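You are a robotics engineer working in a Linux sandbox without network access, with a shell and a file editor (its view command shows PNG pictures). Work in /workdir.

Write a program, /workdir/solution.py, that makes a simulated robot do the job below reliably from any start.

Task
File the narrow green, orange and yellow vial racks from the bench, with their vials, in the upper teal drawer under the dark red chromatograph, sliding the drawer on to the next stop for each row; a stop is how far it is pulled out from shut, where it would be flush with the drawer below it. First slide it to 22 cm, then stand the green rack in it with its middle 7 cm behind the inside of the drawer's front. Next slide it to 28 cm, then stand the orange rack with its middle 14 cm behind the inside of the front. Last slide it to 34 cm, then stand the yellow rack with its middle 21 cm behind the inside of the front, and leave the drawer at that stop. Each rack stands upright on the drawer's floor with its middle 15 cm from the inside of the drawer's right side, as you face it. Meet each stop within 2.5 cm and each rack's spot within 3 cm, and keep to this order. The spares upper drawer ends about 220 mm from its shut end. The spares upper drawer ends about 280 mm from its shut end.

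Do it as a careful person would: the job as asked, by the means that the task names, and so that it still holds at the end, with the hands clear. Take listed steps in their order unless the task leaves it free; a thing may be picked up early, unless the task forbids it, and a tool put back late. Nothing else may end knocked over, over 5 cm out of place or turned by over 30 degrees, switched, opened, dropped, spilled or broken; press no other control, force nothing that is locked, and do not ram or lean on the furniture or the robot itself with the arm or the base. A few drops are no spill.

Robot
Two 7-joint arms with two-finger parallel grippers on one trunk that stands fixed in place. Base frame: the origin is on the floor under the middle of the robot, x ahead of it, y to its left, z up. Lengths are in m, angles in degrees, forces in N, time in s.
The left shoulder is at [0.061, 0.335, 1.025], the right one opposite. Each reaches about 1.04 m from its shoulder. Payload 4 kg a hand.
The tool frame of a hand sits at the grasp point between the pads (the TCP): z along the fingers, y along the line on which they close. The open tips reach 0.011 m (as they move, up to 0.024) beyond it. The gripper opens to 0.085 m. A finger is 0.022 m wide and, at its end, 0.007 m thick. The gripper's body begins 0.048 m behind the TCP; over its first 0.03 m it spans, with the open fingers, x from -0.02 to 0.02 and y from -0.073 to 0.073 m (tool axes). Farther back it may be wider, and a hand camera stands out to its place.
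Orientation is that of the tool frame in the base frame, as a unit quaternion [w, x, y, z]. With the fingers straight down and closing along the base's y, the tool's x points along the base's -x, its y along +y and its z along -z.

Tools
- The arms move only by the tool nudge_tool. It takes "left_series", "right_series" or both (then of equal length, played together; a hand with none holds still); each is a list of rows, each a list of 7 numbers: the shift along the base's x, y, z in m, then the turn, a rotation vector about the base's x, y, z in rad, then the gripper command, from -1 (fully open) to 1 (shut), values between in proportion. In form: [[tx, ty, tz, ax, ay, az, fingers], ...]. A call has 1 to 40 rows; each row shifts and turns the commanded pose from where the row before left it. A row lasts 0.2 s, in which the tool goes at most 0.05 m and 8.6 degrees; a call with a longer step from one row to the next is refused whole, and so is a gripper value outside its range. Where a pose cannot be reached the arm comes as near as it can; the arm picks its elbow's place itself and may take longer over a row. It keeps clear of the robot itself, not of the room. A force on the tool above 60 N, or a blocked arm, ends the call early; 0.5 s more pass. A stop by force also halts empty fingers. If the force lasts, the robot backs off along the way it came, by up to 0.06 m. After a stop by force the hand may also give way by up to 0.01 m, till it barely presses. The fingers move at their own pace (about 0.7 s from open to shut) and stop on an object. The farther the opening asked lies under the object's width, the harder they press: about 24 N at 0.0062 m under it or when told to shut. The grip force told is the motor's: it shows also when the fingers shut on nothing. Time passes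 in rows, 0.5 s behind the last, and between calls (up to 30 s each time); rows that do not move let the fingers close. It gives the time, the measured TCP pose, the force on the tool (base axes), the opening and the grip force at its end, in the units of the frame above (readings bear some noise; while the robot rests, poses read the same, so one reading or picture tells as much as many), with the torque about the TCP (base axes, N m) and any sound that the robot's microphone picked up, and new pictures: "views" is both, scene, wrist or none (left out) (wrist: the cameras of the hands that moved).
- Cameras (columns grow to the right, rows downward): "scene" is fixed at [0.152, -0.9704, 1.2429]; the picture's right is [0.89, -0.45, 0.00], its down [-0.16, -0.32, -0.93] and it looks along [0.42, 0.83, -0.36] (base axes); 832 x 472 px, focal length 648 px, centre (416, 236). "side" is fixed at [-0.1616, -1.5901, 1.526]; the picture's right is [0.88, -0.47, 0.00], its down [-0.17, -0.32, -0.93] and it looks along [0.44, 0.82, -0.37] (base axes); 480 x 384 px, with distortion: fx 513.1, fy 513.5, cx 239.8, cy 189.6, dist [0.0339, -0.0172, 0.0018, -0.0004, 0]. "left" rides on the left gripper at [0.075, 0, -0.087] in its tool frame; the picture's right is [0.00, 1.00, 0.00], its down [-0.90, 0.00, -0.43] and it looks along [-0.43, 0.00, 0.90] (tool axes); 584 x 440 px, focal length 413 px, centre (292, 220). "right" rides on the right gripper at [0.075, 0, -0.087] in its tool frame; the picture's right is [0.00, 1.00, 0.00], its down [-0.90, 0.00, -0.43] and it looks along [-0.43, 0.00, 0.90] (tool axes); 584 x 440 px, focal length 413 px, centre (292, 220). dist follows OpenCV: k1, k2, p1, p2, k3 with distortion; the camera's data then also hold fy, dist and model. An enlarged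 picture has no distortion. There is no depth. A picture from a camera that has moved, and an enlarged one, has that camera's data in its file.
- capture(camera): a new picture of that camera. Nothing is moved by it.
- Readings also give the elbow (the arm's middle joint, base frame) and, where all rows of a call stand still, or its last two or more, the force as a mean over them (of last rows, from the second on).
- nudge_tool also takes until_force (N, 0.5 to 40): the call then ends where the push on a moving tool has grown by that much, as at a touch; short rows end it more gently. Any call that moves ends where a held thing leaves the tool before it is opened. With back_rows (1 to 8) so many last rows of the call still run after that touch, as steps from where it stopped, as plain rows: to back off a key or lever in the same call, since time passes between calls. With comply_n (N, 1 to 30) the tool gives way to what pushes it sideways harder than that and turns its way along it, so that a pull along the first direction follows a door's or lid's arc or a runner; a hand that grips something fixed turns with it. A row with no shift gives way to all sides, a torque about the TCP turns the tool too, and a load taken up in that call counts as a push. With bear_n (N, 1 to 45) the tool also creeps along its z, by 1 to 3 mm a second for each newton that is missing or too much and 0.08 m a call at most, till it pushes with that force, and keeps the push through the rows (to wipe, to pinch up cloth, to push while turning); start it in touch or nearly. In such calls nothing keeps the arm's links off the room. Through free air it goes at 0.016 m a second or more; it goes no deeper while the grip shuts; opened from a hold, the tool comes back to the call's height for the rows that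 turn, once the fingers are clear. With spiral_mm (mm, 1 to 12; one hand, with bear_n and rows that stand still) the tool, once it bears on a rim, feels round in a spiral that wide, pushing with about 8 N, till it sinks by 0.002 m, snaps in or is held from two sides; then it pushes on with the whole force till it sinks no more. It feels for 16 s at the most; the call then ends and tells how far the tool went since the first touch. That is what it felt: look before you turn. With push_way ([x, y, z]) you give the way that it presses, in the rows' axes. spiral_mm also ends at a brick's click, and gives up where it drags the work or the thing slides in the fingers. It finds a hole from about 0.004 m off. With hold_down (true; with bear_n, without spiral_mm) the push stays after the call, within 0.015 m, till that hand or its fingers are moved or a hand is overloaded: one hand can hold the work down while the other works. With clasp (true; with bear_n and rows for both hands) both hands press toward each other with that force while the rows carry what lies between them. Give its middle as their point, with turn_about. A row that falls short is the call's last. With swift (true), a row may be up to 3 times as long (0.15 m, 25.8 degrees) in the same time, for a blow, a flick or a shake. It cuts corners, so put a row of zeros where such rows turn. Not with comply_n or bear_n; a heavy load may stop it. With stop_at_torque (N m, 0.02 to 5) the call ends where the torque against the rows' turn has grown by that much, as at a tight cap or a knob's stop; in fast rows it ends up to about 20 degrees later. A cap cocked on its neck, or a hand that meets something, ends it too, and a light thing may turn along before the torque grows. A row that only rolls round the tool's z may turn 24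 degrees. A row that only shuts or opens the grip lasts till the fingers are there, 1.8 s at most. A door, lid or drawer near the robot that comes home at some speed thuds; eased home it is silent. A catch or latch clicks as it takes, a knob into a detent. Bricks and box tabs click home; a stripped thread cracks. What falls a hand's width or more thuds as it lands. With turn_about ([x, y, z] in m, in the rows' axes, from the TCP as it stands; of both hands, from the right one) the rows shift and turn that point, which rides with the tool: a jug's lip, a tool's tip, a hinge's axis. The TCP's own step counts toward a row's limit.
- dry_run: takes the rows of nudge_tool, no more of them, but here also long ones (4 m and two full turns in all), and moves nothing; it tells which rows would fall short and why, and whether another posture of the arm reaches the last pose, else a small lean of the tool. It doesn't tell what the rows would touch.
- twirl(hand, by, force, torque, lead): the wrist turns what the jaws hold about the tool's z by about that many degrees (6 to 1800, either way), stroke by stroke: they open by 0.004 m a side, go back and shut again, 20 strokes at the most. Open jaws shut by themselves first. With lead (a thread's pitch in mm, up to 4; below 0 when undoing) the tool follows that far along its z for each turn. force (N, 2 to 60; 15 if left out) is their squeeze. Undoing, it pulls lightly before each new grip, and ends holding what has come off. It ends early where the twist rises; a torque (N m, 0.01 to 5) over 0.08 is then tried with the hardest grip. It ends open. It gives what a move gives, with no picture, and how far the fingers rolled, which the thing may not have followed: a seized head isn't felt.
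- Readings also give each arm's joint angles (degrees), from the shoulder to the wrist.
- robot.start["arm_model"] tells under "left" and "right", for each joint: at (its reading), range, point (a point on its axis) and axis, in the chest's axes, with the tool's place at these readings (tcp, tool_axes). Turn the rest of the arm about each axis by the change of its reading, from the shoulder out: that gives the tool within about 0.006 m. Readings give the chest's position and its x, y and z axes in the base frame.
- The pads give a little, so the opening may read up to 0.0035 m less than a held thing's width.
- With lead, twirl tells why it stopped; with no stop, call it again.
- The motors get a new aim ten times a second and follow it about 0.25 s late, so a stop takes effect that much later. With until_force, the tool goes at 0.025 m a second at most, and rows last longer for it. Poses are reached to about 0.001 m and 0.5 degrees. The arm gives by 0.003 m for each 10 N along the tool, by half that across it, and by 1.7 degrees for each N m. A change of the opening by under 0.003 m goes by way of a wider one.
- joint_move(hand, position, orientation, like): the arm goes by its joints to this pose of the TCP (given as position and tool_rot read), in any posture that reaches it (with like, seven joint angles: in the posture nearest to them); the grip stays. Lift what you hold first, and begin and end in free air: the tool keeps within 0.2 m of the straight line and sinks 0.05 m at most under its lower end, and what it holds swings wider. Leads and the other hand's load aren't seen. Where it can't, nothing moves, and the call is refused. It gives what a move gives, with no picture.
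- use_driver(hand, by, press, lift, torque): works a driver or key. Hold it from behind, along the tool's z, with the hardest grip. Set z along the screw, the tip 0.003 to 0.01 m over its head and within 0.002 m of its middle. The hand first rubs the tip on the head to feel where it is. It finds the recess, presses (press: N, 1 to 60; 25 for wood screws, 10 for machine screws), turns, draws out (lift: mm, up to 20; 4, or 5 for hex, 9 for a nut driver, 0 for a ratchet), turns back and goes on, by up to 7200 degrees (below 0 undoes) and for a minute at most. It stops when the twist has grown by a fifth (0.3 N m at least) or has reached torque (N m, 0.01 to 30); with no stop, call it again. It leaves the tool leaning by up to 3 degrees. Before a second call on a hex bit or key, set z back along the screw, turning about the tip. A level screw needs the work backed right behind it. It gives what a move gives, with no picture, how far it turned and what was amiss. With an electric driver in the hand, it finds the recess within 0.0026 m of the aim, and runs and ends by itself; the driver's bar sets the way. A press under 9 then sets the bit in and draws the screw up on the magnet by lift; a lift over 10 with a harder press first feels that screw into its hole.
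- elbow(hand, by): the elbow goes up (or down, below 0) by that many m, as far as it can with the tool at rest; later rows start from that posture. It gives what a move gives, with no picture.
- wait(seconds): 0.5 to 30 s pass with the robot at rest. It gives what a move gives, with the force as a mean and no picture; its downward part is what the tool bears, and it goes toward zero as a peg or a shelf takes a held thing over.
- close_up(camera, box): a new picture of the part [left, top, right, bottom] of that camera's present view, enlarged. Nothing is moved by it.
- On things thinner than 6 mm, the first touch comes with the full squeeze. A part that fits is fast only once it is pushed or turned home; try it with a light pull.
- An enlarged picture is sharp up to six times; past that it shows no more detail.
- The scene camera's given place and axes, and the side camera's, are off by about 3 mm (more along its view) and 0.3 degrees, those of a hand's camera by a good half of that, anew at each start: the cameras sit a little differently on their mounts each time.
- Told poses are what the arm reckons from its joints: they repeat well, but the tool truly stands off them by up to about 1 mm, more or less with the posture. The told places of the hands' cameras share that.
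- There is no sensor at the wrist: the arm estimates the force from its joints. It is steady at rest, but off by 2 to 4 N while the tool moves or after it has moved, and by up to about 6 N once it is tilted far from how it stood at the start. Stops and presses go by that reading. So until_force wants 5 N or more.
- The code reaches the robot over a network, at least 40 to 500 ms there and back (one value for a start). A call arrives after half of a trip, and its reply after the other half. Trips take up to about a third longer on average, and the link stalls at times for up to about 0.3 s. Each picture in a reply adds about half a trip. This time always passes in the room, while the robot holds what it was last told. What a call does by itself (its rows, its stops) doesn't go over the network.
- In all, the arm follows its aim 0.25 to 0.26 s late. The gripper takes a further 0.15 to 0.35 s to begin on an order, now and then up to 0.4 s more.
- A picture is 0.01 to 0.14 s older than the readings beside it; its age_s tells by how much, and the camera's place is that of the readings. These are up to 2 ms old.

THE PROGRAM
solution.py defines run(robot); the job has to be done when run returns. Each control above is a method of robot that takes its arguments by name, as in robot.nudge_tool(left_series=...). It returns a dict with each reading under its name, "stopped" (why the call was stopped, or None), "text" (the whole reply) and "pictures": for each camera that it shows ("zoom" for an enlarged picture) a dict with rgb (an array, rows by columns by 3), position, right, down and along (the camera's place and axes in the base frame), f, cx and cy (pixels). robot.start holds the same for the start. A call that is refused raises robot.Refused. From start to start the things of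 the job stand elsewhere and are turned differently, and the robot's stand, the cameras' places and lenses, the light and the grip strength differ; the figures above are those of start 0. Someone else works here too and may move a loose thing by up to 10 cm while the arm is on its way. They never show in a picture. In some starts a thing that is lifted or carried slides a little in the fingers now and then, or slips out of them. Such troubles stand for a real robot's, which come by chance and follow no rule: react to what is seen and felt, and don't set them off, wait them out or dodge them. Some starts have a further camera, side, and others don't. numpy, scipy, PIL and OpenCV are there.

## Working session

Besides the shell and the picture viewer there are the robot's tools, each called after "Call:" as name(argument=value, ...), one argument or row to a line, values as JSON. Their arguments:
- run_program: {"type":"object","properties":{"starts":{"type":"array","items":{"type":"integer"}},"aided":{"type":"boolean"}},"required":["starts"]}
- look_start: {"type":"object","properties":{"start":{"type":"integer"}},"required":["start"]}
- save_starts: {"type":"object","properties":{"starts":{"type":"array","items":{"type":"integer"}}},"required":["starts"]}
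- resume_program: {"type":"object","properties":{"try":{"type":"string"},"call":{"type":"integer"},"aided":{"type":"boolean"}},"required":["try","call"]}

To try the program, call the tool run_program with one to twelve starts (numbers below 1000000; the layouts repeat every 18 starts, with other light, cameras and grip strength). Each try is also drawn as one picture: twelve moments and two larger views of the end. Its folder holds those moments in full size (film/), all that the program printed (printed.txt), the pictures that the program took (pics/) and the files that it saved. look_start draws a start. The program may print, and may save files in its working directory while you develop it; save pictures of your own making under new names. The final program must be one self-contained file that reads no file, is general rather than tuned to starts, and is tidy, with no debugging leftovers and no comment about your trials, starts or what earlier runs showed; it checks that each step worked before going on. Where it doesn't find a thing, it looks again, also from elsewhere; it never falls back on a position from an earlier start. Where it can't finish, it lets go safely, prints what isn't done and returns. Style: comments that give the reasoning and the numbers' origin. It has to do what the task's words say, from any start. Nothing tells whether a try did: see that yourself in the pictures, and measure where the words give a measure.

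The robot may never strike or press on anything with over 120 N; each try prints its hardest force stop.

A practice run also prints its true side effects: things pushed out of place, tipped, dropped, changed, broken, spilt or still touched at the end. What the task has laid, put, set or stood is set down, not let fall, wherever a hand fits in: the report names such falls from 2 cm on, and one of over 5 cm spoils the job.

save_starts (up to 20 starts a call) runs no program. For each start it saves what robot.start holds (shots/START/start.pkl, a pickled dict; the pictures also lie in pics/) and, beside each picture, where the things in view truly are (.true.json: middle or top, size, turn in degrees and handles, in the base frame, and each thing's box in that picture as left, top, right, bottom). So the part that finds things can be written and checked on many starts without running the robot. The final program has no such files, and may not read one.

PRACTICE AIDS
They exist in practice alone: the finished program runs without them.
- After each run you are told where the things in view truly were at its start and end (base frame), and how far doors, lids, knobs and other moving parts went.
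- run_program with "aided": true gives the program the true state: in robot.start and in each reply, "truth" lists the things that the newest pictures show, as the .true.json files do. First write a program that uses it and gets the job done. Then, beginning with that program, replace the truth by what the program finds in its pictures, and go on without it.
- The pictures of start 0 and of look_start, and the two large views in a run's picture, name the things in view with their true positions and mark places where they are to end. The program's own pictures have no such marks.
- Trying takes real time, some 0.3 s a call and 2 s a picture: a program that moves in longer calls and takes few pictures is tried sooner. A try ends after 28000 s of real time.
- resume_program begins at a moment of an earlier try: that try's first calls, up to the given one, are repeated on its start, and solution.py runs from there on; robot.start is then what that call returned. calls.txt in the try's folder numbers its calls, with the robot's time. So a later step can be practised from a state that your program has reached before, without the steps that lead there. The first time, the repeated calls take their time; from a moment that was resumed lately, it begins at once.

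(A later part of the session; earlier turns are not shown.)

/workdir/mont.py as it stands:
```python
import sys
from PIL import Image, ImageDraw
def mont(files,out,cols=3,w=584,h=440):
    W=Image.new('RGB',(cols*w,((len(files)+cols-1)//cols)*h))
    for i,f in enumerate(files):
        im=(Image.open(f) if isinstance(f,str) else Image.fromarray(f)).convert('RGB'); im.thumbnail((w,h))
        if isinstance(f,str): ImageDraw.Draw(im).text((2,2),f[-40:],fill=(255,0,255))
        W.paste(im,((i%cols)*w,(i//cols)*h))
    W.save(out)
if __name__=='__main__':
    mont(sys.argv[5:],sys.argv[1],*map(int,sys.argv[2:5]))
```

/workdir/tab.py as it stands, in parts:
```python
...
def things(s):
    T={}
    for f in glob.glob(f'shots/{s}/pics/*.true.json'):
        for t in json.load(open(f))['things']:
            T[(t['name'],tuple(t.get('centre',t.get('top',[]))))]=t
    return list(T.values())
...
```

View /workdir/pics/m.png

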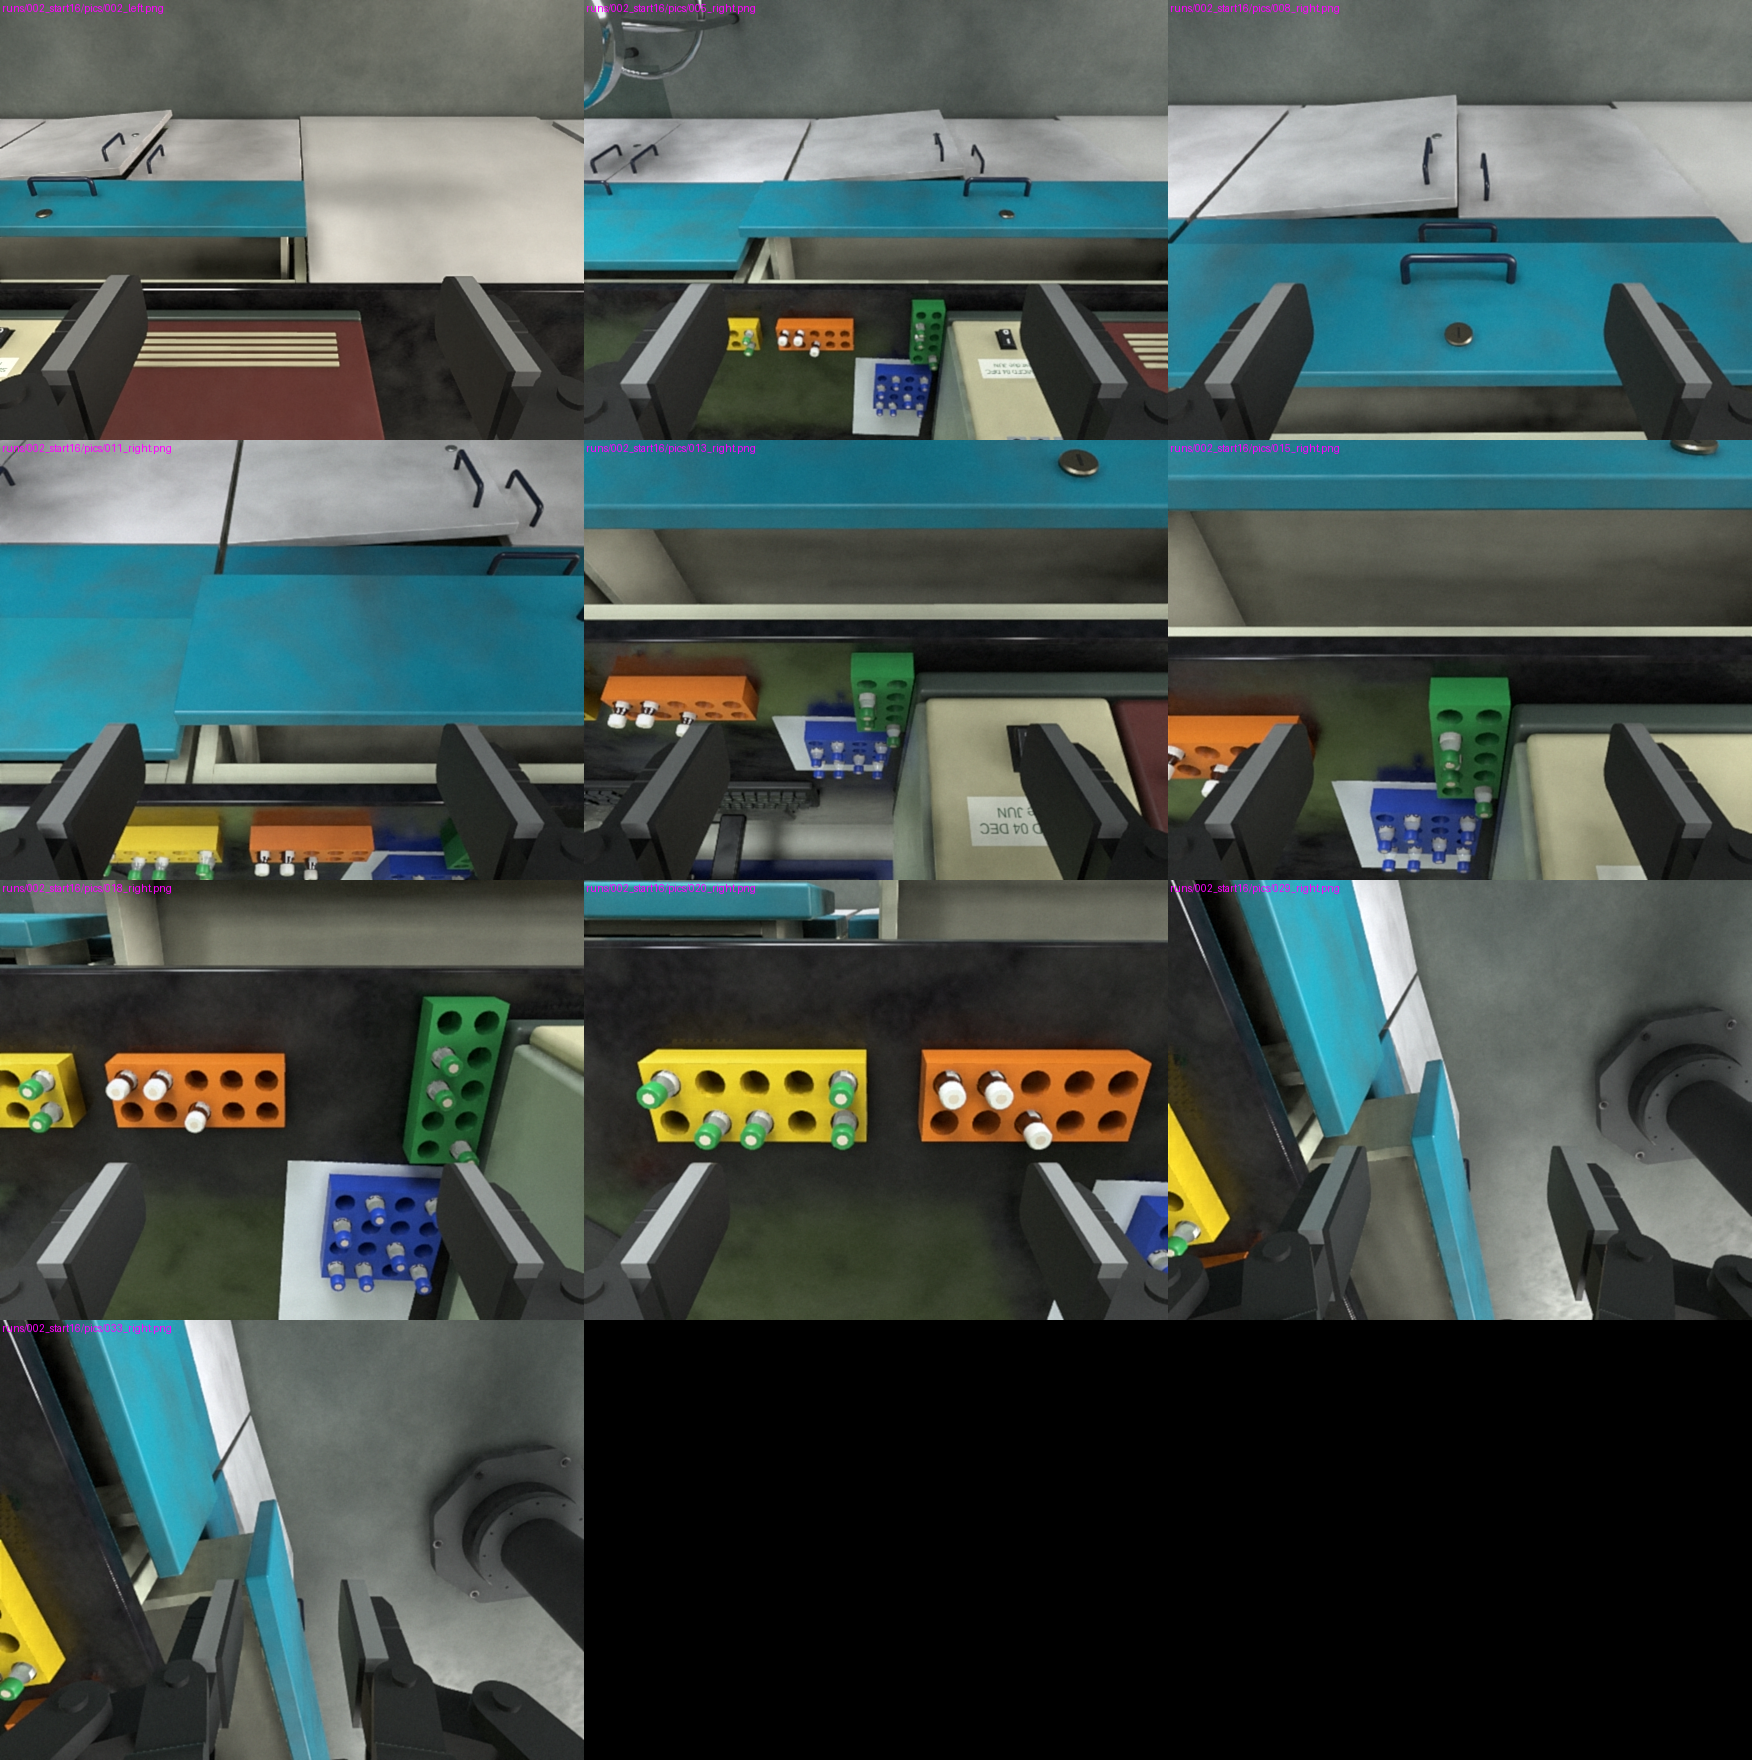

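```bash
cd /workdir; cat > cam.py <<'E'
import json,numpy as np,cv2
from PIL import Image
np.set_printoptions(precision=4,suppress=True,linewidth=200)
def load(f):
    c=json.load(open(f[:-4]+'.json'))
    for k in('position','right','down','along'): c[k]=np.array(c[k])
    c['rgb']=np.array(Image.open(f).convert('RGB')); return c
def ray(c,x,y): return c['along']+c['right']*(x-c['cx'])/c['f']+c['down']*(y-c['cy'])/c['f']
def hit(c,x,y,val,ax=2):
    d=ray(c,x,y); return c['position']+d*(val-c['position'][ax])/d[ax]
def proj(c,P):
    d=np.array(P)-c['position']; z=d@c['along']
    return np.stack([c['cx']+c['f']*(d@c['right'])/z,c['cy']+c['f']*(d@c['down'])/z],-1)
def tri(*obs):
    A=np.zeros((3,3));b=np.zeros(3)
    for c,x,y in obs:
        d=ray(c,x,y);d/=np.linalg.norm(d);M=np.eye(3)-np.outer(d,d);A+=M;b+=M@c['position']
    P=np.linalg.solve(A,b); return P,[np.round(proj(c,P)-[x,y],1).tolist() for c,x,y in obs]
def rect(c,o,e1,e2,r1,r2,res,grid=0.01):
    a=np.arange(*r1,res);b=np.arange(*r2,res)
    P=np.array(o)+a[None,:,None]*np.array(e1)+b[:,None,None]*np.array(e2)
    p=(proj(c,P)-0.5).astype(np.float32)
    im=cv2.remap(c['rgb'],p[...,0],p[...,1],cv2.INTER_CUBIC)
    im=(255*(im/255.)**0.6).astype(np.uint8)
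    ov=im.copy()
    for k in range(int(np.ceil(r1[0]/grid)),int(r1[1]/grid)+1):
        x=int(round((k*grid-r1[0])/res)); cv2.line(ov,(x,0),(x,9999),(255,0,0) if k%5==0 else (255,255,0),1)
    for k in range(int(np.ceil(r2[0]/grid)),int(r2[1]/grid)+1):
        y=int(round((k*grid-r2[0])/res)); cv2.line(ov,(0,y),(9999,y),(255,0,0) if k%5==0 else (255,255,0),1)
    im=cv2.addWeighted(im,.75,ov,.25,0)
    for k in range(int(np.ceil(r1[0]/grid)),int(r1[1]/grid)+1):
        if k%5==0: cv2.putText(im,'%.2f'%(k*grid),(int((k*grid-r1[0])/res),10),0,.4,(255,0,255))
    for k in range(int(np.ceil(r2[0]/grid)),int(r2[1]/grid)+1):
        if k%5==0: cv2.putText(im,'%.2f'%(k*grid),(0,int((k*grid-r2[0])/res)),0,.4,(255,0,255))
    return im
E
python3 - <<'E'
from cam import *
import pickle
from scipy.spatial.transform import Rotation as Rot
d='runs/002_start16/pics/'
L=lambda n:load(d+n+'.png')
o=np.array([0.542,-0.061,0])
c2,c5,c8,c11,c13,c15,c18,c20,c29=[L(n) for n in'002_left 005_right 008_right 011_right 013_right 015_right 018_right 020_right 029_right'.split()]
def T(n,*a):
    P,e=tri(*a);print(n,P-o,e)
T('front top back right',(c5,740-584,236),(c11,176,725-440),(c29,1413-1168,1138-880))
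T('front bottom front right',(c5,765-584,181),(c11,203,576-440),(c29,1441-1168,1061-880))
T('lower front bottom right',(c8,1193-1168,219),(c11,222,546-440))
T('lock',(c2,43,214),(c5,1007-584,214),(c8,1459-1168,334),(c13,1079-584,462-440))
print('plinth foot front',hit(c13,1000-584,674-440,.875)-o,hit(c15,1600-1168,705-440,.875)-o,hit(c2,300,311,.875)-o)
print('plinth foot side',hit(c13,918-584,690-440,.875)-o,hit(c15,1507-1168,740-440,.875)-o,hit(c18,437,1310-880,.875)-o,hit(c15,1492-1168,870-440,.875)-o)
print('bench edge',hit(c18,300,966-880,.872)-o,hit(c20,1000-584,940-880,.872)-o)
print('bench edge bottom',hit(c13,800-584,620-440,o[0]+.098,0)-o,'rail',hit(c13,800-584,604-440,o[0]+.138,0)-o)
print('upper handle',hit(c8,1459-1168,258,.744)-o,hit(c8,1401-1168,262,.744)-o,hit(c8,1517-1168,262,.744)-o,hit(c8,1405-1168,281,.744)-o,'lower',hit(c8,1459-1168,227,o[0]+.08,0)-o)
print('panel',hit(c13,930-584,699-440,o[0]+.138,0)-o,hit(c13,1108-584,699-440,o[0]+.138,0)-o, hit(c18,545,1028-880,o[0]+.138,0)-o)
print('door',hit(c2,360,321,o[0]+.138,0)-o)
print('blue',hit(c18,330,1175-880,.875)-o,hit(c18,324,1278-880,.895)-o, 'paper',hit(c18,288,1161-880,.875)-o)
print('neigh',hit(c29,1325-1168,1136-880,.825)-o,hit(c11,178,758-440,.825)-o)
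P=pickle.load(open('runs/002_start16/pics.pkl','rb'))
ims=[]
for i,(n,c,r) in enumerate(P):
    if n!='scene' or i not in(9,10,11): continue
    q=r['right_tool_rot'];R=Rot.from_quat([*q[1:],q[0]]).as_matrix()
    ims.append(rect(c,r['right_position'],R[:,0 if i==9 else 1],R[:,2],(-.12,.12),(-.28,.04),.0004))
Image.fromarray(np.hstack(ims)).save('pics/m.png')
E
```

```text
front top back right [ 0.0428 -0.384   0.8402] [[-0.6, 0.7], [1.1, -0.9], [0.8, -0.1]]
front bottom front right [ 0.0293 -0.3823  0.6869] [[-0.0, 0.6], [0.9, 0.1], [0.9, -0.9]]
lower front bottom right [ 0.1145 -0.3935  0.5203] [[0.0, -0.2], [0.0, 0.2]]
lock [ 0.0219 -0.0009  0.8088] [[-0.2, 1.5], [0.2, -0.8], [-0.7, -1.6], [0.9, 0.3]]
plinth foot front [ 0.1619 -0.0212  0.875 ] [ 0.1554 -0.0332  0.875 ] [0.147  0.3731 0.875 ]
plinth foot side [ 0.1916 -0.0842  0.875 ] [ 0.1949 -0.0886  0.875 ] [ 0.4162 -0.0856  0.875 ] [ 0.4677 -0.0852  0.875 ]
bench edge [ 0.1097 -0.215   0.872 ] [ 0.1101 -0.3002  0.872 ]
bench edge bottom [ 0.098  -0.1715  0.8672] rail [ 0.138  -0.1821  0.8233]
upper handle [ 0.0004 -0.      0.744 ] [ 0.0048 -0.0518  0.744 ] [0.0053 0.0519 0.744 ] [ 0.0281 -0.05    0.744 ] lower [0.08   0.0007 0.5892]
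panel [ 0.138  -0.0818  0.9075] [0.138  0.0445 0.9075] [ 0.138  -0.0785  0.911 ]
door [0.138  0.4562 0.9051]
blue [ 0.2636 -0.1909  0.875 ] [ 0.3514 -0.1941  0.895 ] paper [ 0.2507 -0.2231  0.875 ]
neigh [ 0.1101 -0.3879  0.825 ] [ 0.1309 -0.4044  0.825 ]
```

View /workdir/pics/m.png

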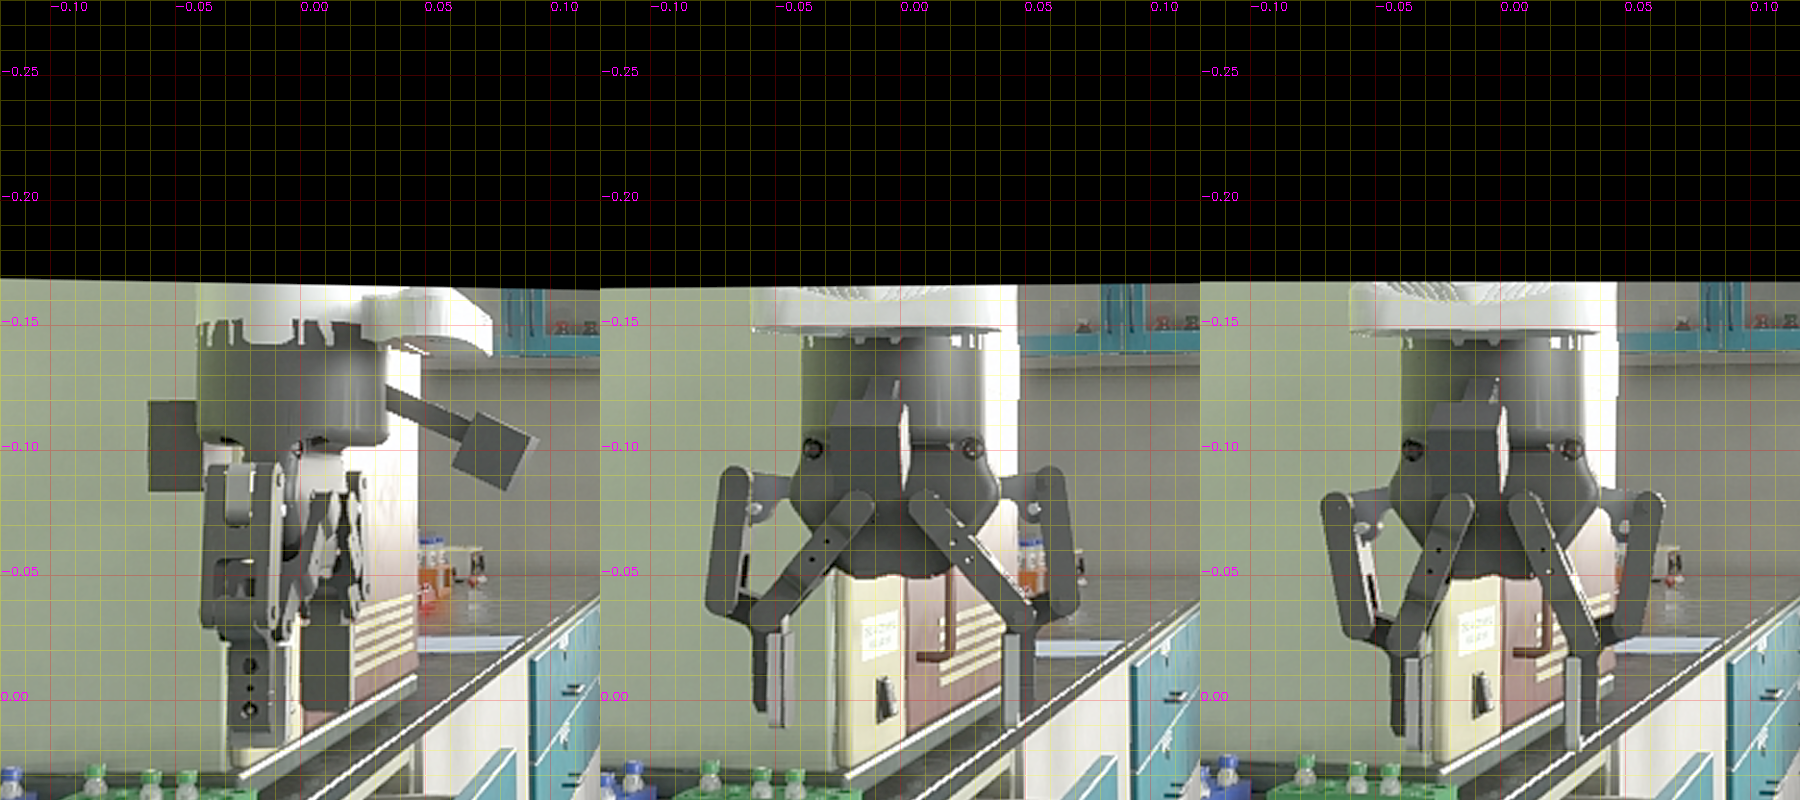

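```bash
cd /workdir; python3 - <<'E'
import pickle
for s in range(20):
    d=pickle.load(open(f'shots/{s}/start.pkl','rb'))
    print(s,[round(x) for x in d['left_joint angles']],[round(x) for x in d['right_joint angles']])
E
cat > solution.py <<'E'
import pickle
import numpy as np
from scipy.spatial.transform import Rotation as Rot

def run(robot):
    st = {'r': robot.start}
    def pose(h):
        r = st['r']; q = r[h+'_tool_rot']
        return np.array(r[h+'_position']), Rot.from_quat([*q[1:], q[0]]).as_matrix()
    def go(h, p, R, gap=0.085, step=0.04, **k):
        p0, R0 = pose(h); p = np.array(p)
        rv = Rot.from_matrix(R @ R0.T).as_rotvec()
        n = int(max(1, np.ceil(np.linalg.norm(p-p0)/step), np.ceil(np.degrees(np.linalg.norm(rv))/8)))
        rows = [[*map(float,(p-p0)/n), *map(float,rv/n), 1-2*gap/0.085]]*n
        st['r'] = r = robot.nudge_tool(**{h+'_series': rows}, **k)
        print(h[0], np.round(p,3), np.round(1000*(r[h+'_position']-p),1), r['stopped'], np.round(r[h+'_joint angles']), r[h+'_finger_gap'], r[h+'_force'])
        return r
    def grip(h, gap):
        st['r'] = r = robot.nudge_tool(**{h+'_series': [[0,0,0,0,0,0,1-2*gap/0.085]]*2})
        print('grip', r[h+'_position'], r[h+'_finger_gap'], r[h+'_grasp_force'], r[h+'_force'])
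    dr = [t for t in robot.start['truth'] if t['name']=='spares upper drawer' and 'handles' in t][0]
    o = np.array(dr['handles'][0]); o[2] = 0
    D = np.diag([-1., 1, -1])
    def ori(spin, fwd=0, side=0): return Rot.from_euler('YXZ', [-fwd, side, spin], degrees=True).as_matrix() @ D
    pics = []
    def cap(c):
        r = robot.capture(camera=c)
        pics.append((c, r['pictures'][c], {k:v for k,v in st['r'].items() if k!='pictures'}))
        print('   ', [(t['centre'], t.get('yaw'), t.get('tilt'), t.get('now')) for t in r['truth'] if t['name'] in ('vial rack','spares upper drawer') and 'centre' in t])
    R = 'right'
    go('left', [0.35, 0.3, 1.15], ori(90))
    go('left', [0.27, 0.59, 1.15], ori(230))
    go(R, o+[0.0, -0.3, 0.95], ori(90))
    go(R, o+[0.0, -0.25, 1.0], ori(180)); cap(R)
    go(R, o+[0.037, -0.2, 0.90], ori(90,4), 0.04)
    go(R, o+[0.037, -0.2, 0.842], ori(90,4), 0.04, 0.01)
    grip(R, 0); cap(R)
    for k in range(3): go(R, o+[0.037-0.14*(k+1)/3, -0.2, 0.842], ori(90,4), 0, 0.01)
    grip(R, 0.04)
    go(R, o+[-0.103, -0.2, 0.95], ori(90,4)); cap(R)
    go(R, o+[0.02, -0.25, 0.95], ori(180,0)); cap(R)
    go(R, o+[0.0, -0.25, 0.88], ori(250,0)); cap(R)
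    go(R, o+[0.08, -0.115, 0.95], ori(180,45)); cap(R)
    go(R, o+[0.10, -0.115, 0.90], ori(180,65), 0.06); cap(R); cap('scene')
    go(R, o+[0.05, -0.2, 0.98], ori(180,20))
    go(R, o+[0.15, -0.2, 0.96], ori(90,0)); cap(R)
    go(R, o+[0.188, -0.419, 0.95], ori(110,0)); cap(R)
    go(R, o+[0.188, -0.419, 0.90], ori(110,0), step=0.01)
    grip(R, 0); cap(R)
    go(R, o+[0.188, -0.419, 0.92], ori(110,0), 0, step=0.01); cap(R)
    r = go(R, o+[0.188, -0.419, 0.89], ori(110,0), 0, step=0.001, until_force=5); print(r['text'])
    grip(R, 0.06)
    go(R, o+[0.188, -0.419, 0.95], ori(110,0), 0.06)
    go(R, o+[0.186, -0.279, 0.95], ori(90,8), 0.065)
    go(R, o+[0.186, -0.279, 0.904], ori(90,8), 0.065, 0.01)
    grip(R, 0); cap(R)
    go(R, o+[0.186, -0.279, 0.92], ori(90,8), 0, 0.01); cap(R)
    pickle.dump(pics, open('pics.pkl','wb'))
E
```

```text
0 [12, 37, -28, 71, 17, 76, 141] [32, 32, 64, 88, -30, 78, -145]
1 [3, 35, 46, 76, -25, 79, -138] [38, 35, -3, 80, 2, 65, 138]
2 [38, -5, 29, 88, 3, 97, 172] [19, 22, -20, 73, 8, 86, 141]
3 [12, 31, 48, 86, -23, 74, -142] [13, 41, -25, 80, 18, 63, 139]
4 [-21, 42, -47, 85, 32, 67, 149] [-25, 44, -57, 86, 38, 71, 143]
5 [32, 32, -9, 85, 6, 62, 138] [35, 27, 58, 94, -24, 72, -152]
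6 [14, 37, -24, 72, 15, 74, 142] [29, 25, 58, 95, -22, 72, -146]
7 [29, 4, -4, 78, 0, 98, 147] [-40, 18, -78, 78, 18, 97, 145]
8 [-29, 5, 12, 95, -1, 80, -139] [-10, 17, -45, 82, 12, 86, 145]
9 [43, 38, -1, 28, 0, 114, 137] [1, 21, 45, 76, -15, 89, -138]
10 [-10, 10, -35, 85, 6, 87, 155] [-35, 40, -87, 82, 40, 95, 133]
11 [-8, 8, 26, 77, -4, 96, -147] [47, 20, 2, 67, 0, 93, 134]
12 [0, 27, 38, 85, -17, 74, -140] [12, 37, -26, 75, 16, 72, 141]
13 [11, 38, -28, 78, 18, 68, 140] [18, 39, 52, 80, -31, 76, -144]
14 [-16, 27, -42, 91, 19, 69, 150] [-11, 31, -45, 86, 22, 72, 144]
15 [-46, 24, -94, 80, 25, 101, 137] [31, 4, -2, 77, 0, 98, 147]
16 [26, 34, -17, 86, 11, 62, 134] [2, 38, 40, 82, -25, 68, -139]
17 [26, 38, -13, 47, 8, 96, 144] [-60, 26, -104, 86, 25, 99, 138]
18 [11, 44, -29, 63, 20, 78, 142] [44, 37, 76, 105, -39, 69, -136]
19 [39, 32, 73, 95, -31, 77, -140] [26, 30, -17, 83, 9, 68, 136]
```

Call:
run_program(
  starts=[16],
  aided=true,
)

```text
start 16: the program ran to its end; ended at 68 s after 43 calls; force stops 0; side effects: rack is still touched; picture: runs/003_start16/film.png
truly, at the start (base frame, m): spares upper drawer middle [0.76, -0.061, 0.734], slid to 0.08 (shut 0.0, open 0.36); vial rack middle [0.726, -0.176, 0.885], turned 0.0 degrees; vial rack middle [0.73, -0.34, 0.885], turned -90.0 degrees; vial rack middle [0.73, -0.48, 0.885], turned -90.0 degrees; autosampler vial middle [0.719, -0.524, 0.896], turned -180.0 degrees; autosampler vial middle [0.719, -0.436, 0.896], turned -180.0 degrees; autosampler vial middle [0.741, -0.502, 0.896], turned -180.0 degrees; autosampler vial middle [0.741, -0.48, 0.896], turned -180.0 degrees; autosampler vial middle [0.741, -0.436, 0.896], turned -180.0 degrees; autosampler vial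 middle [0.719, -0.384, 0.896], turned -180.0 degrees; autosampler vial middle [0.719, -0.362, 0.896], turned -180.0 degrees; autosampler vial middle [0.741, -0.34, 0.896], turned -180.0 degrees; flame chromatograph oven door middle [0.697, 0.193, 1.106], turned to 0.0 degrees (shut 0.0, open 105.0); autosampler vial middle [0.726, -0.187, 0.896], turned -90.0 degrees; documents upper drawer key middle [0.644, -0.845, 0.806], turned to -0.0 degrees (shut 0.0, open 90.0); autosampler vial middle [0.77, -0.165, 0.896], turned -90.0 degrees
truly, at the end (base frame, m): spares upper drawer middle [0.621, -0.061, 0.734], slid to 0.2195 (shut 0.0, open 0.36); vial rack middle [0.726, -0.176, 0.885], turned 0.0 degrees; spares upper drawer top [0.691, -0.061, 0.708], turned -90.0 degrees; vial rack middle [0.731, -0.34, 0.901], turned -90.0 degrees; vial rack middle [0.731, -0.481, 0.885], turned -70.0 degrees; autosampler vial middle [0.741, -0.34, 0.912], turned 180.0 degrees; autosampler vial middle [0.719, -0.362, 0.912], turned 180.0 degrees; autosampler vial middle [0.719, -0.384, 0.912], turned 180.0 degrees; autosampler vial middle [0.726, -0.436, 0.896], turned -164.0 degrees; autosampler vial middle [0.705, -0.443, 0.896], turned -168.0 degrees; autosampler vial middle [0.741, -0.477, 0.896], turned -158.0 degrees; autosampler vial middle [0.837, -0.242, 0.897], turned -90.0 degrees; autosampler vial middle [0.726, -0.187, 0.896], turned -90.0 degrees; autosampler vial middle [0.704, -0.187, 0.896], turned -90.0 degrees; autosampler vial middle [0.748, -0.498, 0.896], turned -156.0 degrees; vial rack middle [0.85, -0.21, 0.885], turned -93.0 degrees
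truly, parts that move: spares upper drawer slides from 0 (shut) to 360 (open) mm: 80 at the start, 79.7 to 219.5 on the way, 219.5 at the end; flame chromatograph oven door turns from 0 (shut) to 105 (open) degrees: 0 at the start, 0 to 0 on the way, 0 at the end; documents upper drawer key turns from 0 (shut) to 90 (open) degrees: -0 at the start, -0 to -0 on the way, -0 at the end; flame chromatograph power switch turns from 0 (shut) to 20 (open) degrees: 20 at the start, 20 to 20 on the way, 20 at the end
e, None, 0.2195), ([0.726, -0.176, 0.885], 0.0, 0, None), ([0.73, -0.34, 0.885], -90.0, 0, None), ([0.731, -0.482, 0.885], -70.0, 0, None)]
r [ 0.73 -0.48  0.92] [-0.6  0.  -1.6] None [ -8.  62.  21.  28. -18.  91. -52.] 0.044 [0.4, 1.5, -2.5]
    [([0.621, -0.061, 0.734], None, None, 0.2195), ([0.726, -0.176, 0.885], 0.0, 0, None), ([0.73, -0.34, 0.885], -90.0, 0, None), ([0.73, -0.481, 0.903], -70.0, 0, None)]
r [ 0.73 -0.48  0.89] [-0.2  0.  11.2] stopped in row 22 (right hand): the force on the tool changed by as much as was asked; the commanded pose now lies on the row's line, as far along as the tool got [ -8.  62.  21.  30. -18.  89. -52.] 0.044 [-0.1, 1.2, 0.7]
t: 58.5
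left_position: [0.271, 0.59, 1.1491]
left_tool_rot: [-0.001, 0.906, 0.424, 0.0]
left_force: [-2.2, 2.0, 0.2]
left_ft_torque: [-0.06, -0.39, -0.02]
left_finger_gap: 0.0852
left_grasp_force: 0.1
left_joint angles: [-24.3, 2.3, 28.4, 85.5, -1.0, 92.4, 2.4]
left_elbow: [0.0753, 0.344, 1.4449]
right_position: [0.7298, -0.48, 0.9012]
right_tool_rot: [0.002, 0.82, -0.572, 0.001]
right_force: [-0.1, 1.2, 0.7]
right_ft_torque: [-0.07, 0.3, 0.14]
right_finger_gap: 0.044
right_grasp_force: 34.6
right_joint angles: [-7.9, 62.3, 20.7, 30.4, -18.0, 88.9, -51.6]
right_elbow: [0.4289, -0.3872, 1.218]
right joints allow a turn about the tool's z of: [130.0, -240.0]
chest position: [0.0001, -0.0001, 1.0247]
chest axes: [[1.0, 0.0, 0.0], [0.0, 1.0, 0.0], [0.0, 0.0, 1.0]]
stopped in row 22 (right hand): the force on the tool changed by as much as was asked; the commanded pose now lies on the row's line, as far along as the tool got
grip [0.7298, -0.48, 0.9012] 0.0604 0.1 [0.2, 1.1, -0.1]
r [ 0.73 -0.48  0.95] [ 0.1 -0.1 -1. ] None [ -9.  63.  20.  20. -18.  98. -53.] 0.0604 [0.3, 1.0, -1.7]
r [ 0.728 -0.34   0.95 ] [-0.3  0.   1.1] None [  8.  49.  24.  52. -19.  74. -80.] 0.0653 [-0.5, 1.9, -1.1]
r [ 0.728 -0.34   0.904] [0.4 0.  0.6] None [  8.  51.  23.  55. -20.  69. -79.] 0.0653 [-1.7, 1.2, 1.4]
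grip [0.7283, -0.3402, 0.9043] 0.0452 34.6 [-1.7, 1.2, 0.5]
    [([0.621, -0.061, 0.734], None, None, 0.2195), ([0.726, -0.176, 0.885], 0.0, 0, None), ([0.731, -0.34, 0.885], -90.0, 0, None), ([0.731, -0.481, 0.885], -70.0, 0, None)]
r [ 0.728 -0.34   0.92 ] [0.3 0.1 0.1] None [  8.  50.  23.  55. -20.  70. -79.] 0.0452 [0.0, 1.0, 0.4]
    [([0.621, -0.061, 0.734], None, None, 0.2195), ([0.726, -0.176, 0.885], 0.0, 0, None), ([0.731, -0.34, 0.901], -90.0, 1, None), ([0.731, -0.481, 0.885], -70.0, 0, None)]
```

```bash
cd /workdir; grep -v '^    ' runs/003_start16/printed.txt | head -23 | cut -c1-200; python3 mont.py pics/m.png 4 438 330 $(ls runs/003_start16/pics/*.png | grep -v 000_)
```

```text
l [0.35 0.3  1.15] [ 0.  -0.2 -0.8] None [ 7. -3.  2. 91. -0. 92. 84.] 0.0852 [-0.4, -0.7, 1.2]
l [0.27 0.59 1.15] [ 1.   0.1 -0.7] None [-24.   2.  28.  85.  -1.  92.   2.] 0.0852 [0.5, -3.0, 1.0]
r [ 0.542 -0.361  0.95 ] [-0.2  0.4  0.7] None [  8.  28.  18.  88.  -9.  65. -78.] 0.0852 [-1.0, 0.9, -0.3]
r [ 0.542 -0.311  1.   ] [-0.8 -0.4 -0.4] None [ 0. 26. -3. 82.  2. 72. -4.] 0.0852 [-1.1, 0.7, -2.1]
r [ 0.579 -0.261  0.9  ] [ 1.  -0.9 -0.4] None [ 19.  34.  18.  88. -12.  55. -88.] 0.0396 [-1.0, 0.5, -0.5]
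r [ 0.579 -0.261  0.842] [-0.2  0.7 -0.3] None [ 18.  39.  16.  92. -14.  47. -86.] 0.0396 [0.5, 1.7, -0.2]
grip [0.5783, -0.2602, 0.8421] 0.0189 34.8 [1.0, 2.1, 1.2]
r [ 0.532 -0.261  0.842] [1.  0.7 0.1] None [ 20.  35.  17. 101. -14.  43. -86.] 0.0189 [3.7, 2.2, -0.1]
r [ 0.486 -0.261  0.842] [0.6 0.7 0.1] None [ 22.  30.  17. 111. -13.  37. -87.] 0.0192 [3.7, 4.7, 0.0]
r [ 0.439 -0.261  0.842] [-0.5  0.6  0. ] None [ 24.  26.  18. 120. -13.  32. -88.] 0.0192 [2.4, 5.6, -0.5]
grip [0.4383, -0.2604, 0.8422] 0.0405 0.1 [0.8, 1.1, -0.5]
r [ 0.439 -0.261  0.95 ] [-1.1 -2.2 -0.2] None [ 28.  14.  22. 111.  -6.  52. -93.] 0.0848 [0.4, 2.1, -1.6]
r [ 0.562 -0.311  0.95 ] [ 0.3 -0.1 -0.9] None [ 4. 31.  3. 83. -2. 66. -0.] 0.0848 [-1.5, 2.4, 0.1]
r [ 0.542 -0.311  0.88 ] [-1.  0.  0.] None [ -7.  34. -15.  93.  10.  54.  59.] 0.0848 [-0.6, 1.7, -0.2]
r [ 0.622 -0.176  0.95 ] [0.2 0.1 0.9] None [ 51.  27.  37. 116. -10.  -1. -14.] 0.0848 [0.4, 0.8, 0.3]
r [ 0.642 -0.176  0.9  ] [ 0.5 -0.2 -0.3] None [ 56.  48.  41. 129. -12. -45. -29.] 0.06 [1.6, 2.1, 1.4]
r [ 0.592 -0.261  0.98 ] [-0.7  0.2  0.8] None [15. 21.  8. 97. -0. 43. -7.] 0.0848 [-0.2, 2.0, -1.2]
r [ 0.692 -0.261  0.96 ] [ 0.9  0.7 -0.3] None [ 15.  51.  26.  45. -20.  87. -87.] 0.0848 [-1.3, 0.7, 0.0]
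r [ 0.73 -0.48  0.95] [-0.2  0.8  0.4] None [-10.  64.  21.  17. -19. 100. -54.] 0.0848 [-1.7, 1.8, -0.7]
r [ 0.73 -0.48  0.9 ] [-0.2  0.  -0.2] None [ -8.  62.  21.  31. -18.  89. -52.] 0.0848 [-0.9, 0.5, 0.7]
grip [0.7302, -0.4804, 0.9011] 0.044 34.6 [-0.1, 1.3, 2.1]
r [ 0.73 -0.48  0.92] [-0.6  0.  -1.6] None [ -8.  62.  21.  28. -18.  91. -52.] 0.044 [0.4, 1.5, -2.5]
r [ 0.73 -0.48  0.89] [-0.2  0.  11.2] stopped in row 22 (right hand): the force on the tool changed by as much as was asked; the commanded pose now lies on the row's line, as far along as the tool go
```

View /workdir/pics/m.png

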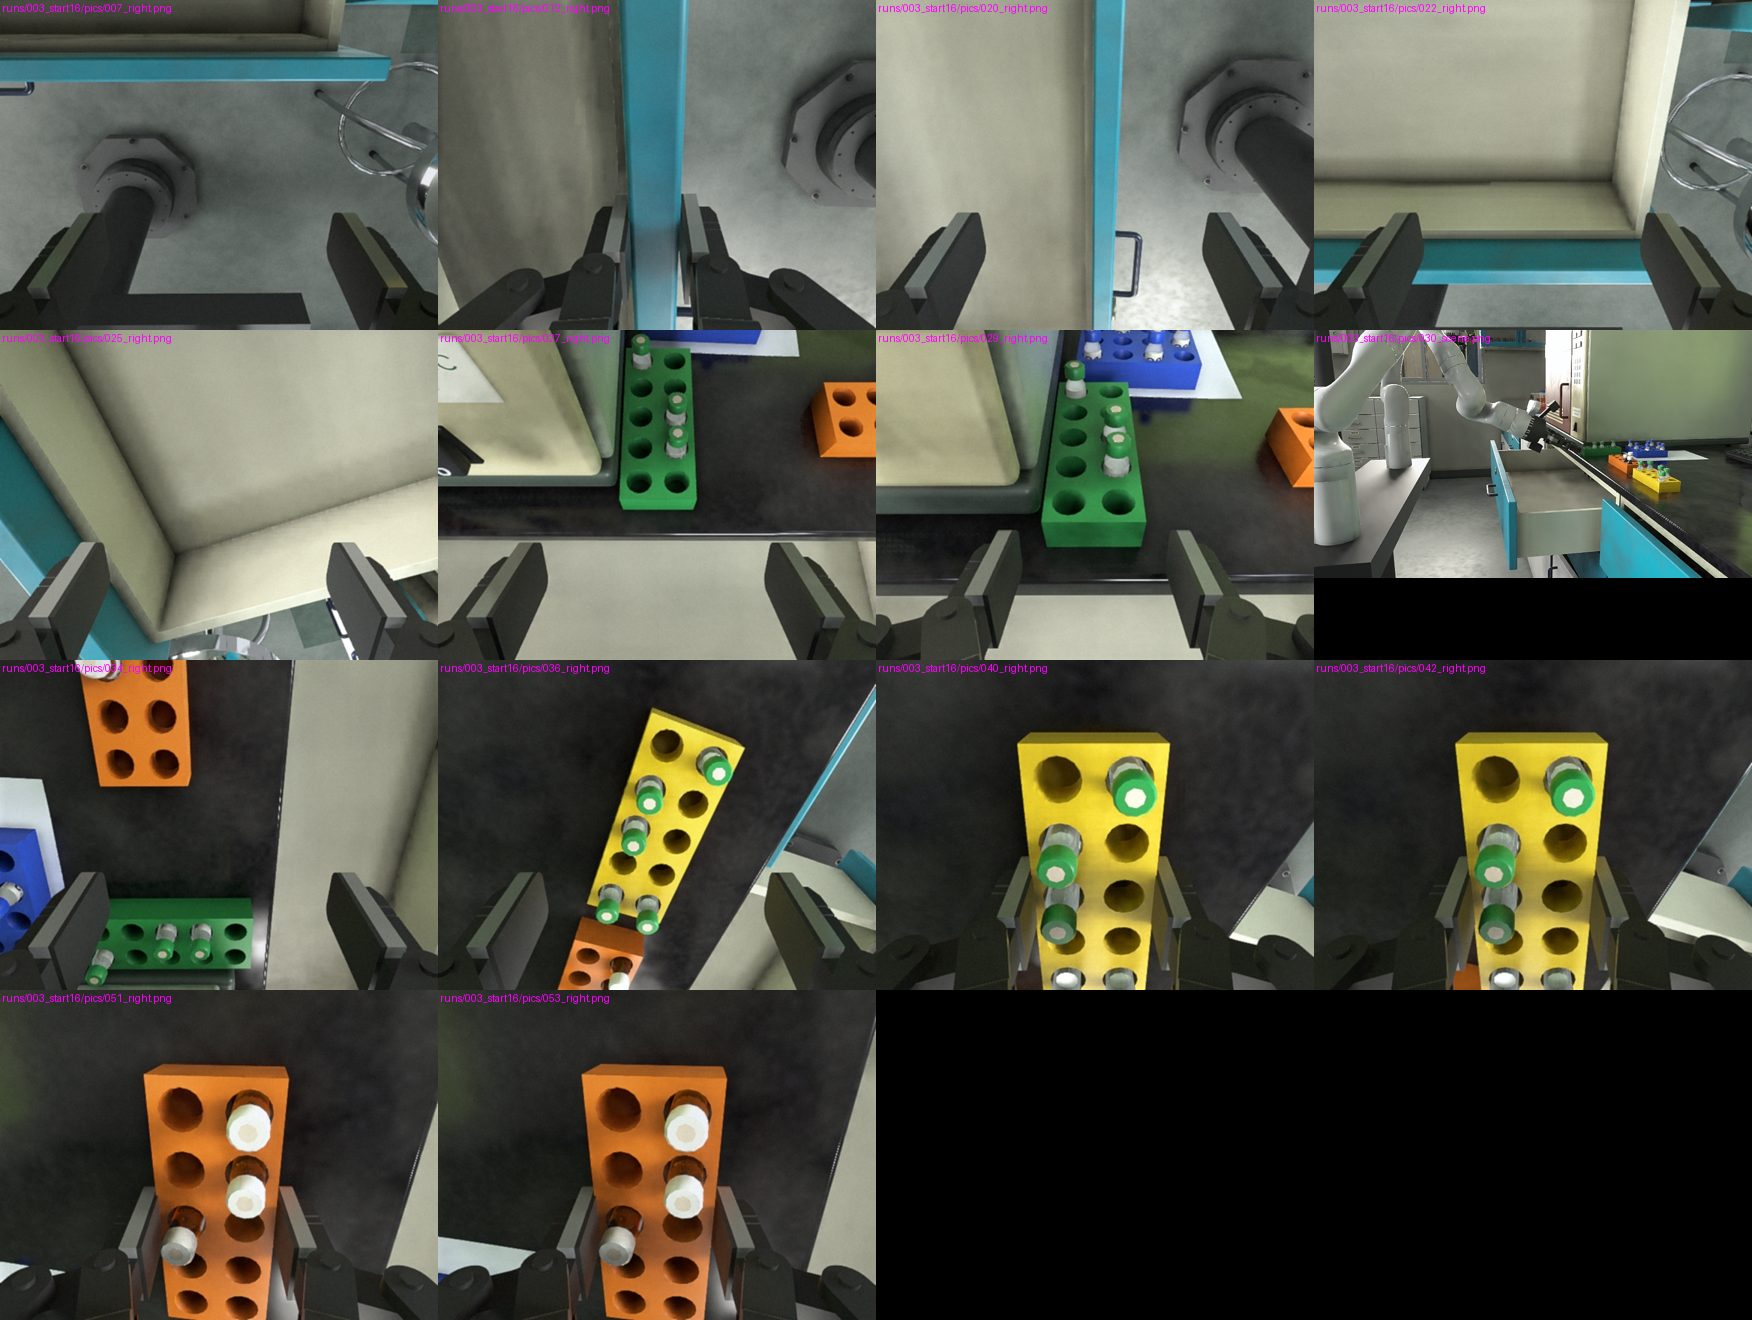

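```bash
cd /workdir; cat > meas.py <<'E'
from cam import *
from tab import things
import glob
from scipy.ndimage import map_coordinates
from scipy.optimize import least_squares
def teal(rgb):
    f=rgb.astype(float); return np.clip(np.minimum(f[...,1],f[...,2])-f[...,0],0,None)
def edge(u,z,vs,sign,cams):
    obs=[]
    for s in range(20):
        if s==17: continue
        h=np.array([t for t in things(s) if t['name']=='spares upper drawer' and 'handles' in t][0]['handles'][0]); h[2]=0
        for n in cams:
            c=load(f'shots/{s}/pics/000_{n}.png'); S=teal(c['rgb']); R=[]
            for v in vs:
                P=h+[u,v,z]; p=proj(c,P); t=proj(c,P+[0,.001,0])-p; nn=np.array([-t[1],t[0]])/np.linalg.norm(t)
                if nn@(proj(c,P+[sign*.001,0,sign*.001])-p)<0: nn=-nn
                if not(10<p[0]<S.shape[1]-10 and 10<p[1]<(275 if n!='scene' else 460)): continue
                k=np.arange(-8,8.1,.25); q=p-0.5+k[:,None]*nn; pr=map_coordinates(S,[q[:,1],q[:,0]],order=1)
                if pr[:8].mean()<35 or pr[-8:].mean()>15: continue
                if z<.6:
                    d=P-c['position']; zz=(c['position']+d*(h[0]+.028-c['position'][0])/d[0])[2]
                    if zz>.66: continue
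                g=pr[:-4]-pr[4:]; i=g.argmax(); e=p+k[i+2]*nn
                d=ray(c,*e); R.append(np.arctan2(d[2],d[0]))
            if len(R)>4: obs.append([*(c['position']-h)[[0,2]],np.median(R)])
    o=np.array(obs)
    f=lambda x:(x[0]-o[:,0])*np.sin(o[:,2])-(x[1]-o[:,1])*np.cos(o[:,2])
    r=least_squares(f,[u,z],loss='soft_l1',f_scale=.002); print(r.x,len(o),np.std(r.fun),np.degrees(o[:,2]).min(),np.degrees(o[:,2]).max())
    return o
vs=np.arange(-.34,.35,.01)
edge(.046,.838,vs,1,['left','right'])
edge(.028,.685,vs,-1,['left','right'])
o=edge(.108,.528,vs,-1,['left','right'])
print(o[:,1]+(.108-o[:,0])*np.tan(o[:,2]))
d='runs/003_start16/pics/';L=lambda n:load(d+n+'.png');o=np.array([0.542,-0.061,0]);k=4/3
c22,c25,c27,c29,c30,c7=[L(n) for n in'022_right 025_right 027_right 029_right 030_scene 007_right'.split()]
def T(n,*a):
    P,e=tri(*a);print(n,P-o,e)
T('floor corner',(c22,(1613-1314)*k,181*k),(c25,175*k,(554-330)*k))
print(hit(c22,(1613-1314)*k,181*k,.708)-o)
T('wall top inner corner',(c22,(1637-1314)*k,231*k),(c25,160*k,(628-330)*k))
T('wall top outer corner',(c22,(1651-1314)*k,240*k),(c25,153*k,(644-330)*k))
print('plinth',hit(c27,(560-438)*k,(487-330)*k,.875)-o,hit(c29,(960-876)*k,(515-330)*k,.875)-o)
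T('panel corner',(c27,(601-438)*k,(474-330)*k),(c29,(1020-876)*k,(485-330)*k))
print('bench edge',hit(c27,200*k,(540-330)*k,.875)-o,hit(c29,200*k,(579-330)*k,.875)-o,hit(c29,200*k,(595-330)*k,.85)-o)
c=load('shots/13/pics/000_scene.png');print('side top',hit(c,1400-832,25,-.061-.086,1)-o,hit(c,1524-832,28,-.061-.086,1)-o)
c=load('shots/4/pics/000_side.png');o=np.array([.592,.089,0])
a=rect(c,o+[0,-.086,0],[1,0,0],[0,0,-1],(0,.8),(-1.6,-.8),.0012,.02)
c=load('shots/19/pics/000_scene.png');o=np.array([.592,.289,0])
b=rect(c,o+[.138,0,0],[0,-1,0],[0,0,-1],(-.6,.3),(-1.6,-.8),.0012,.02)
Image.fromarray(np.hstack([a,b])).save('pics/m.png')
E
python3 meas.py
```

```text
[0.044 0.839] 10 0.0013394115292983536 -70.27590637495386 -57.818383417984535
[0.029 0.682] 32 0.002351556176248938 -80.55294453963378 -57.01052178949459
[0.107 0.528] 1 0.0 -57.16308337679793 -57.16308337679793
[0.527]
floor corner [-0.088 -0.35   0.696] [[-0.1, -0.1], [-0.1, 0.1]]
[-0.082 -0.346  0.708]
wall top inner corner [-0.088 -0.35   0.794] [[-0.5, -2.1], [-1.9, 2.2]]
wall top outer corner [-0.102 -0.367  0.791] [[-0.2, -1.1], [-0.9, 1.1]]
plinth [ 0.144 -0.05   0.875] [ 0.147 -0.046  0.875]
panel corner [ 0.141 -0.083  0.905] [[0.9, -0.2], [-1.2, 0.1]]
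bench edge [ 0.109 -0.102  0.875] [ 0.111 -0.107  0.875] [ 0.114 -0.106  0.85 ]
side top [ 0.356 -0.086  1.302] [ 0.702 -0.086  1.303]
```

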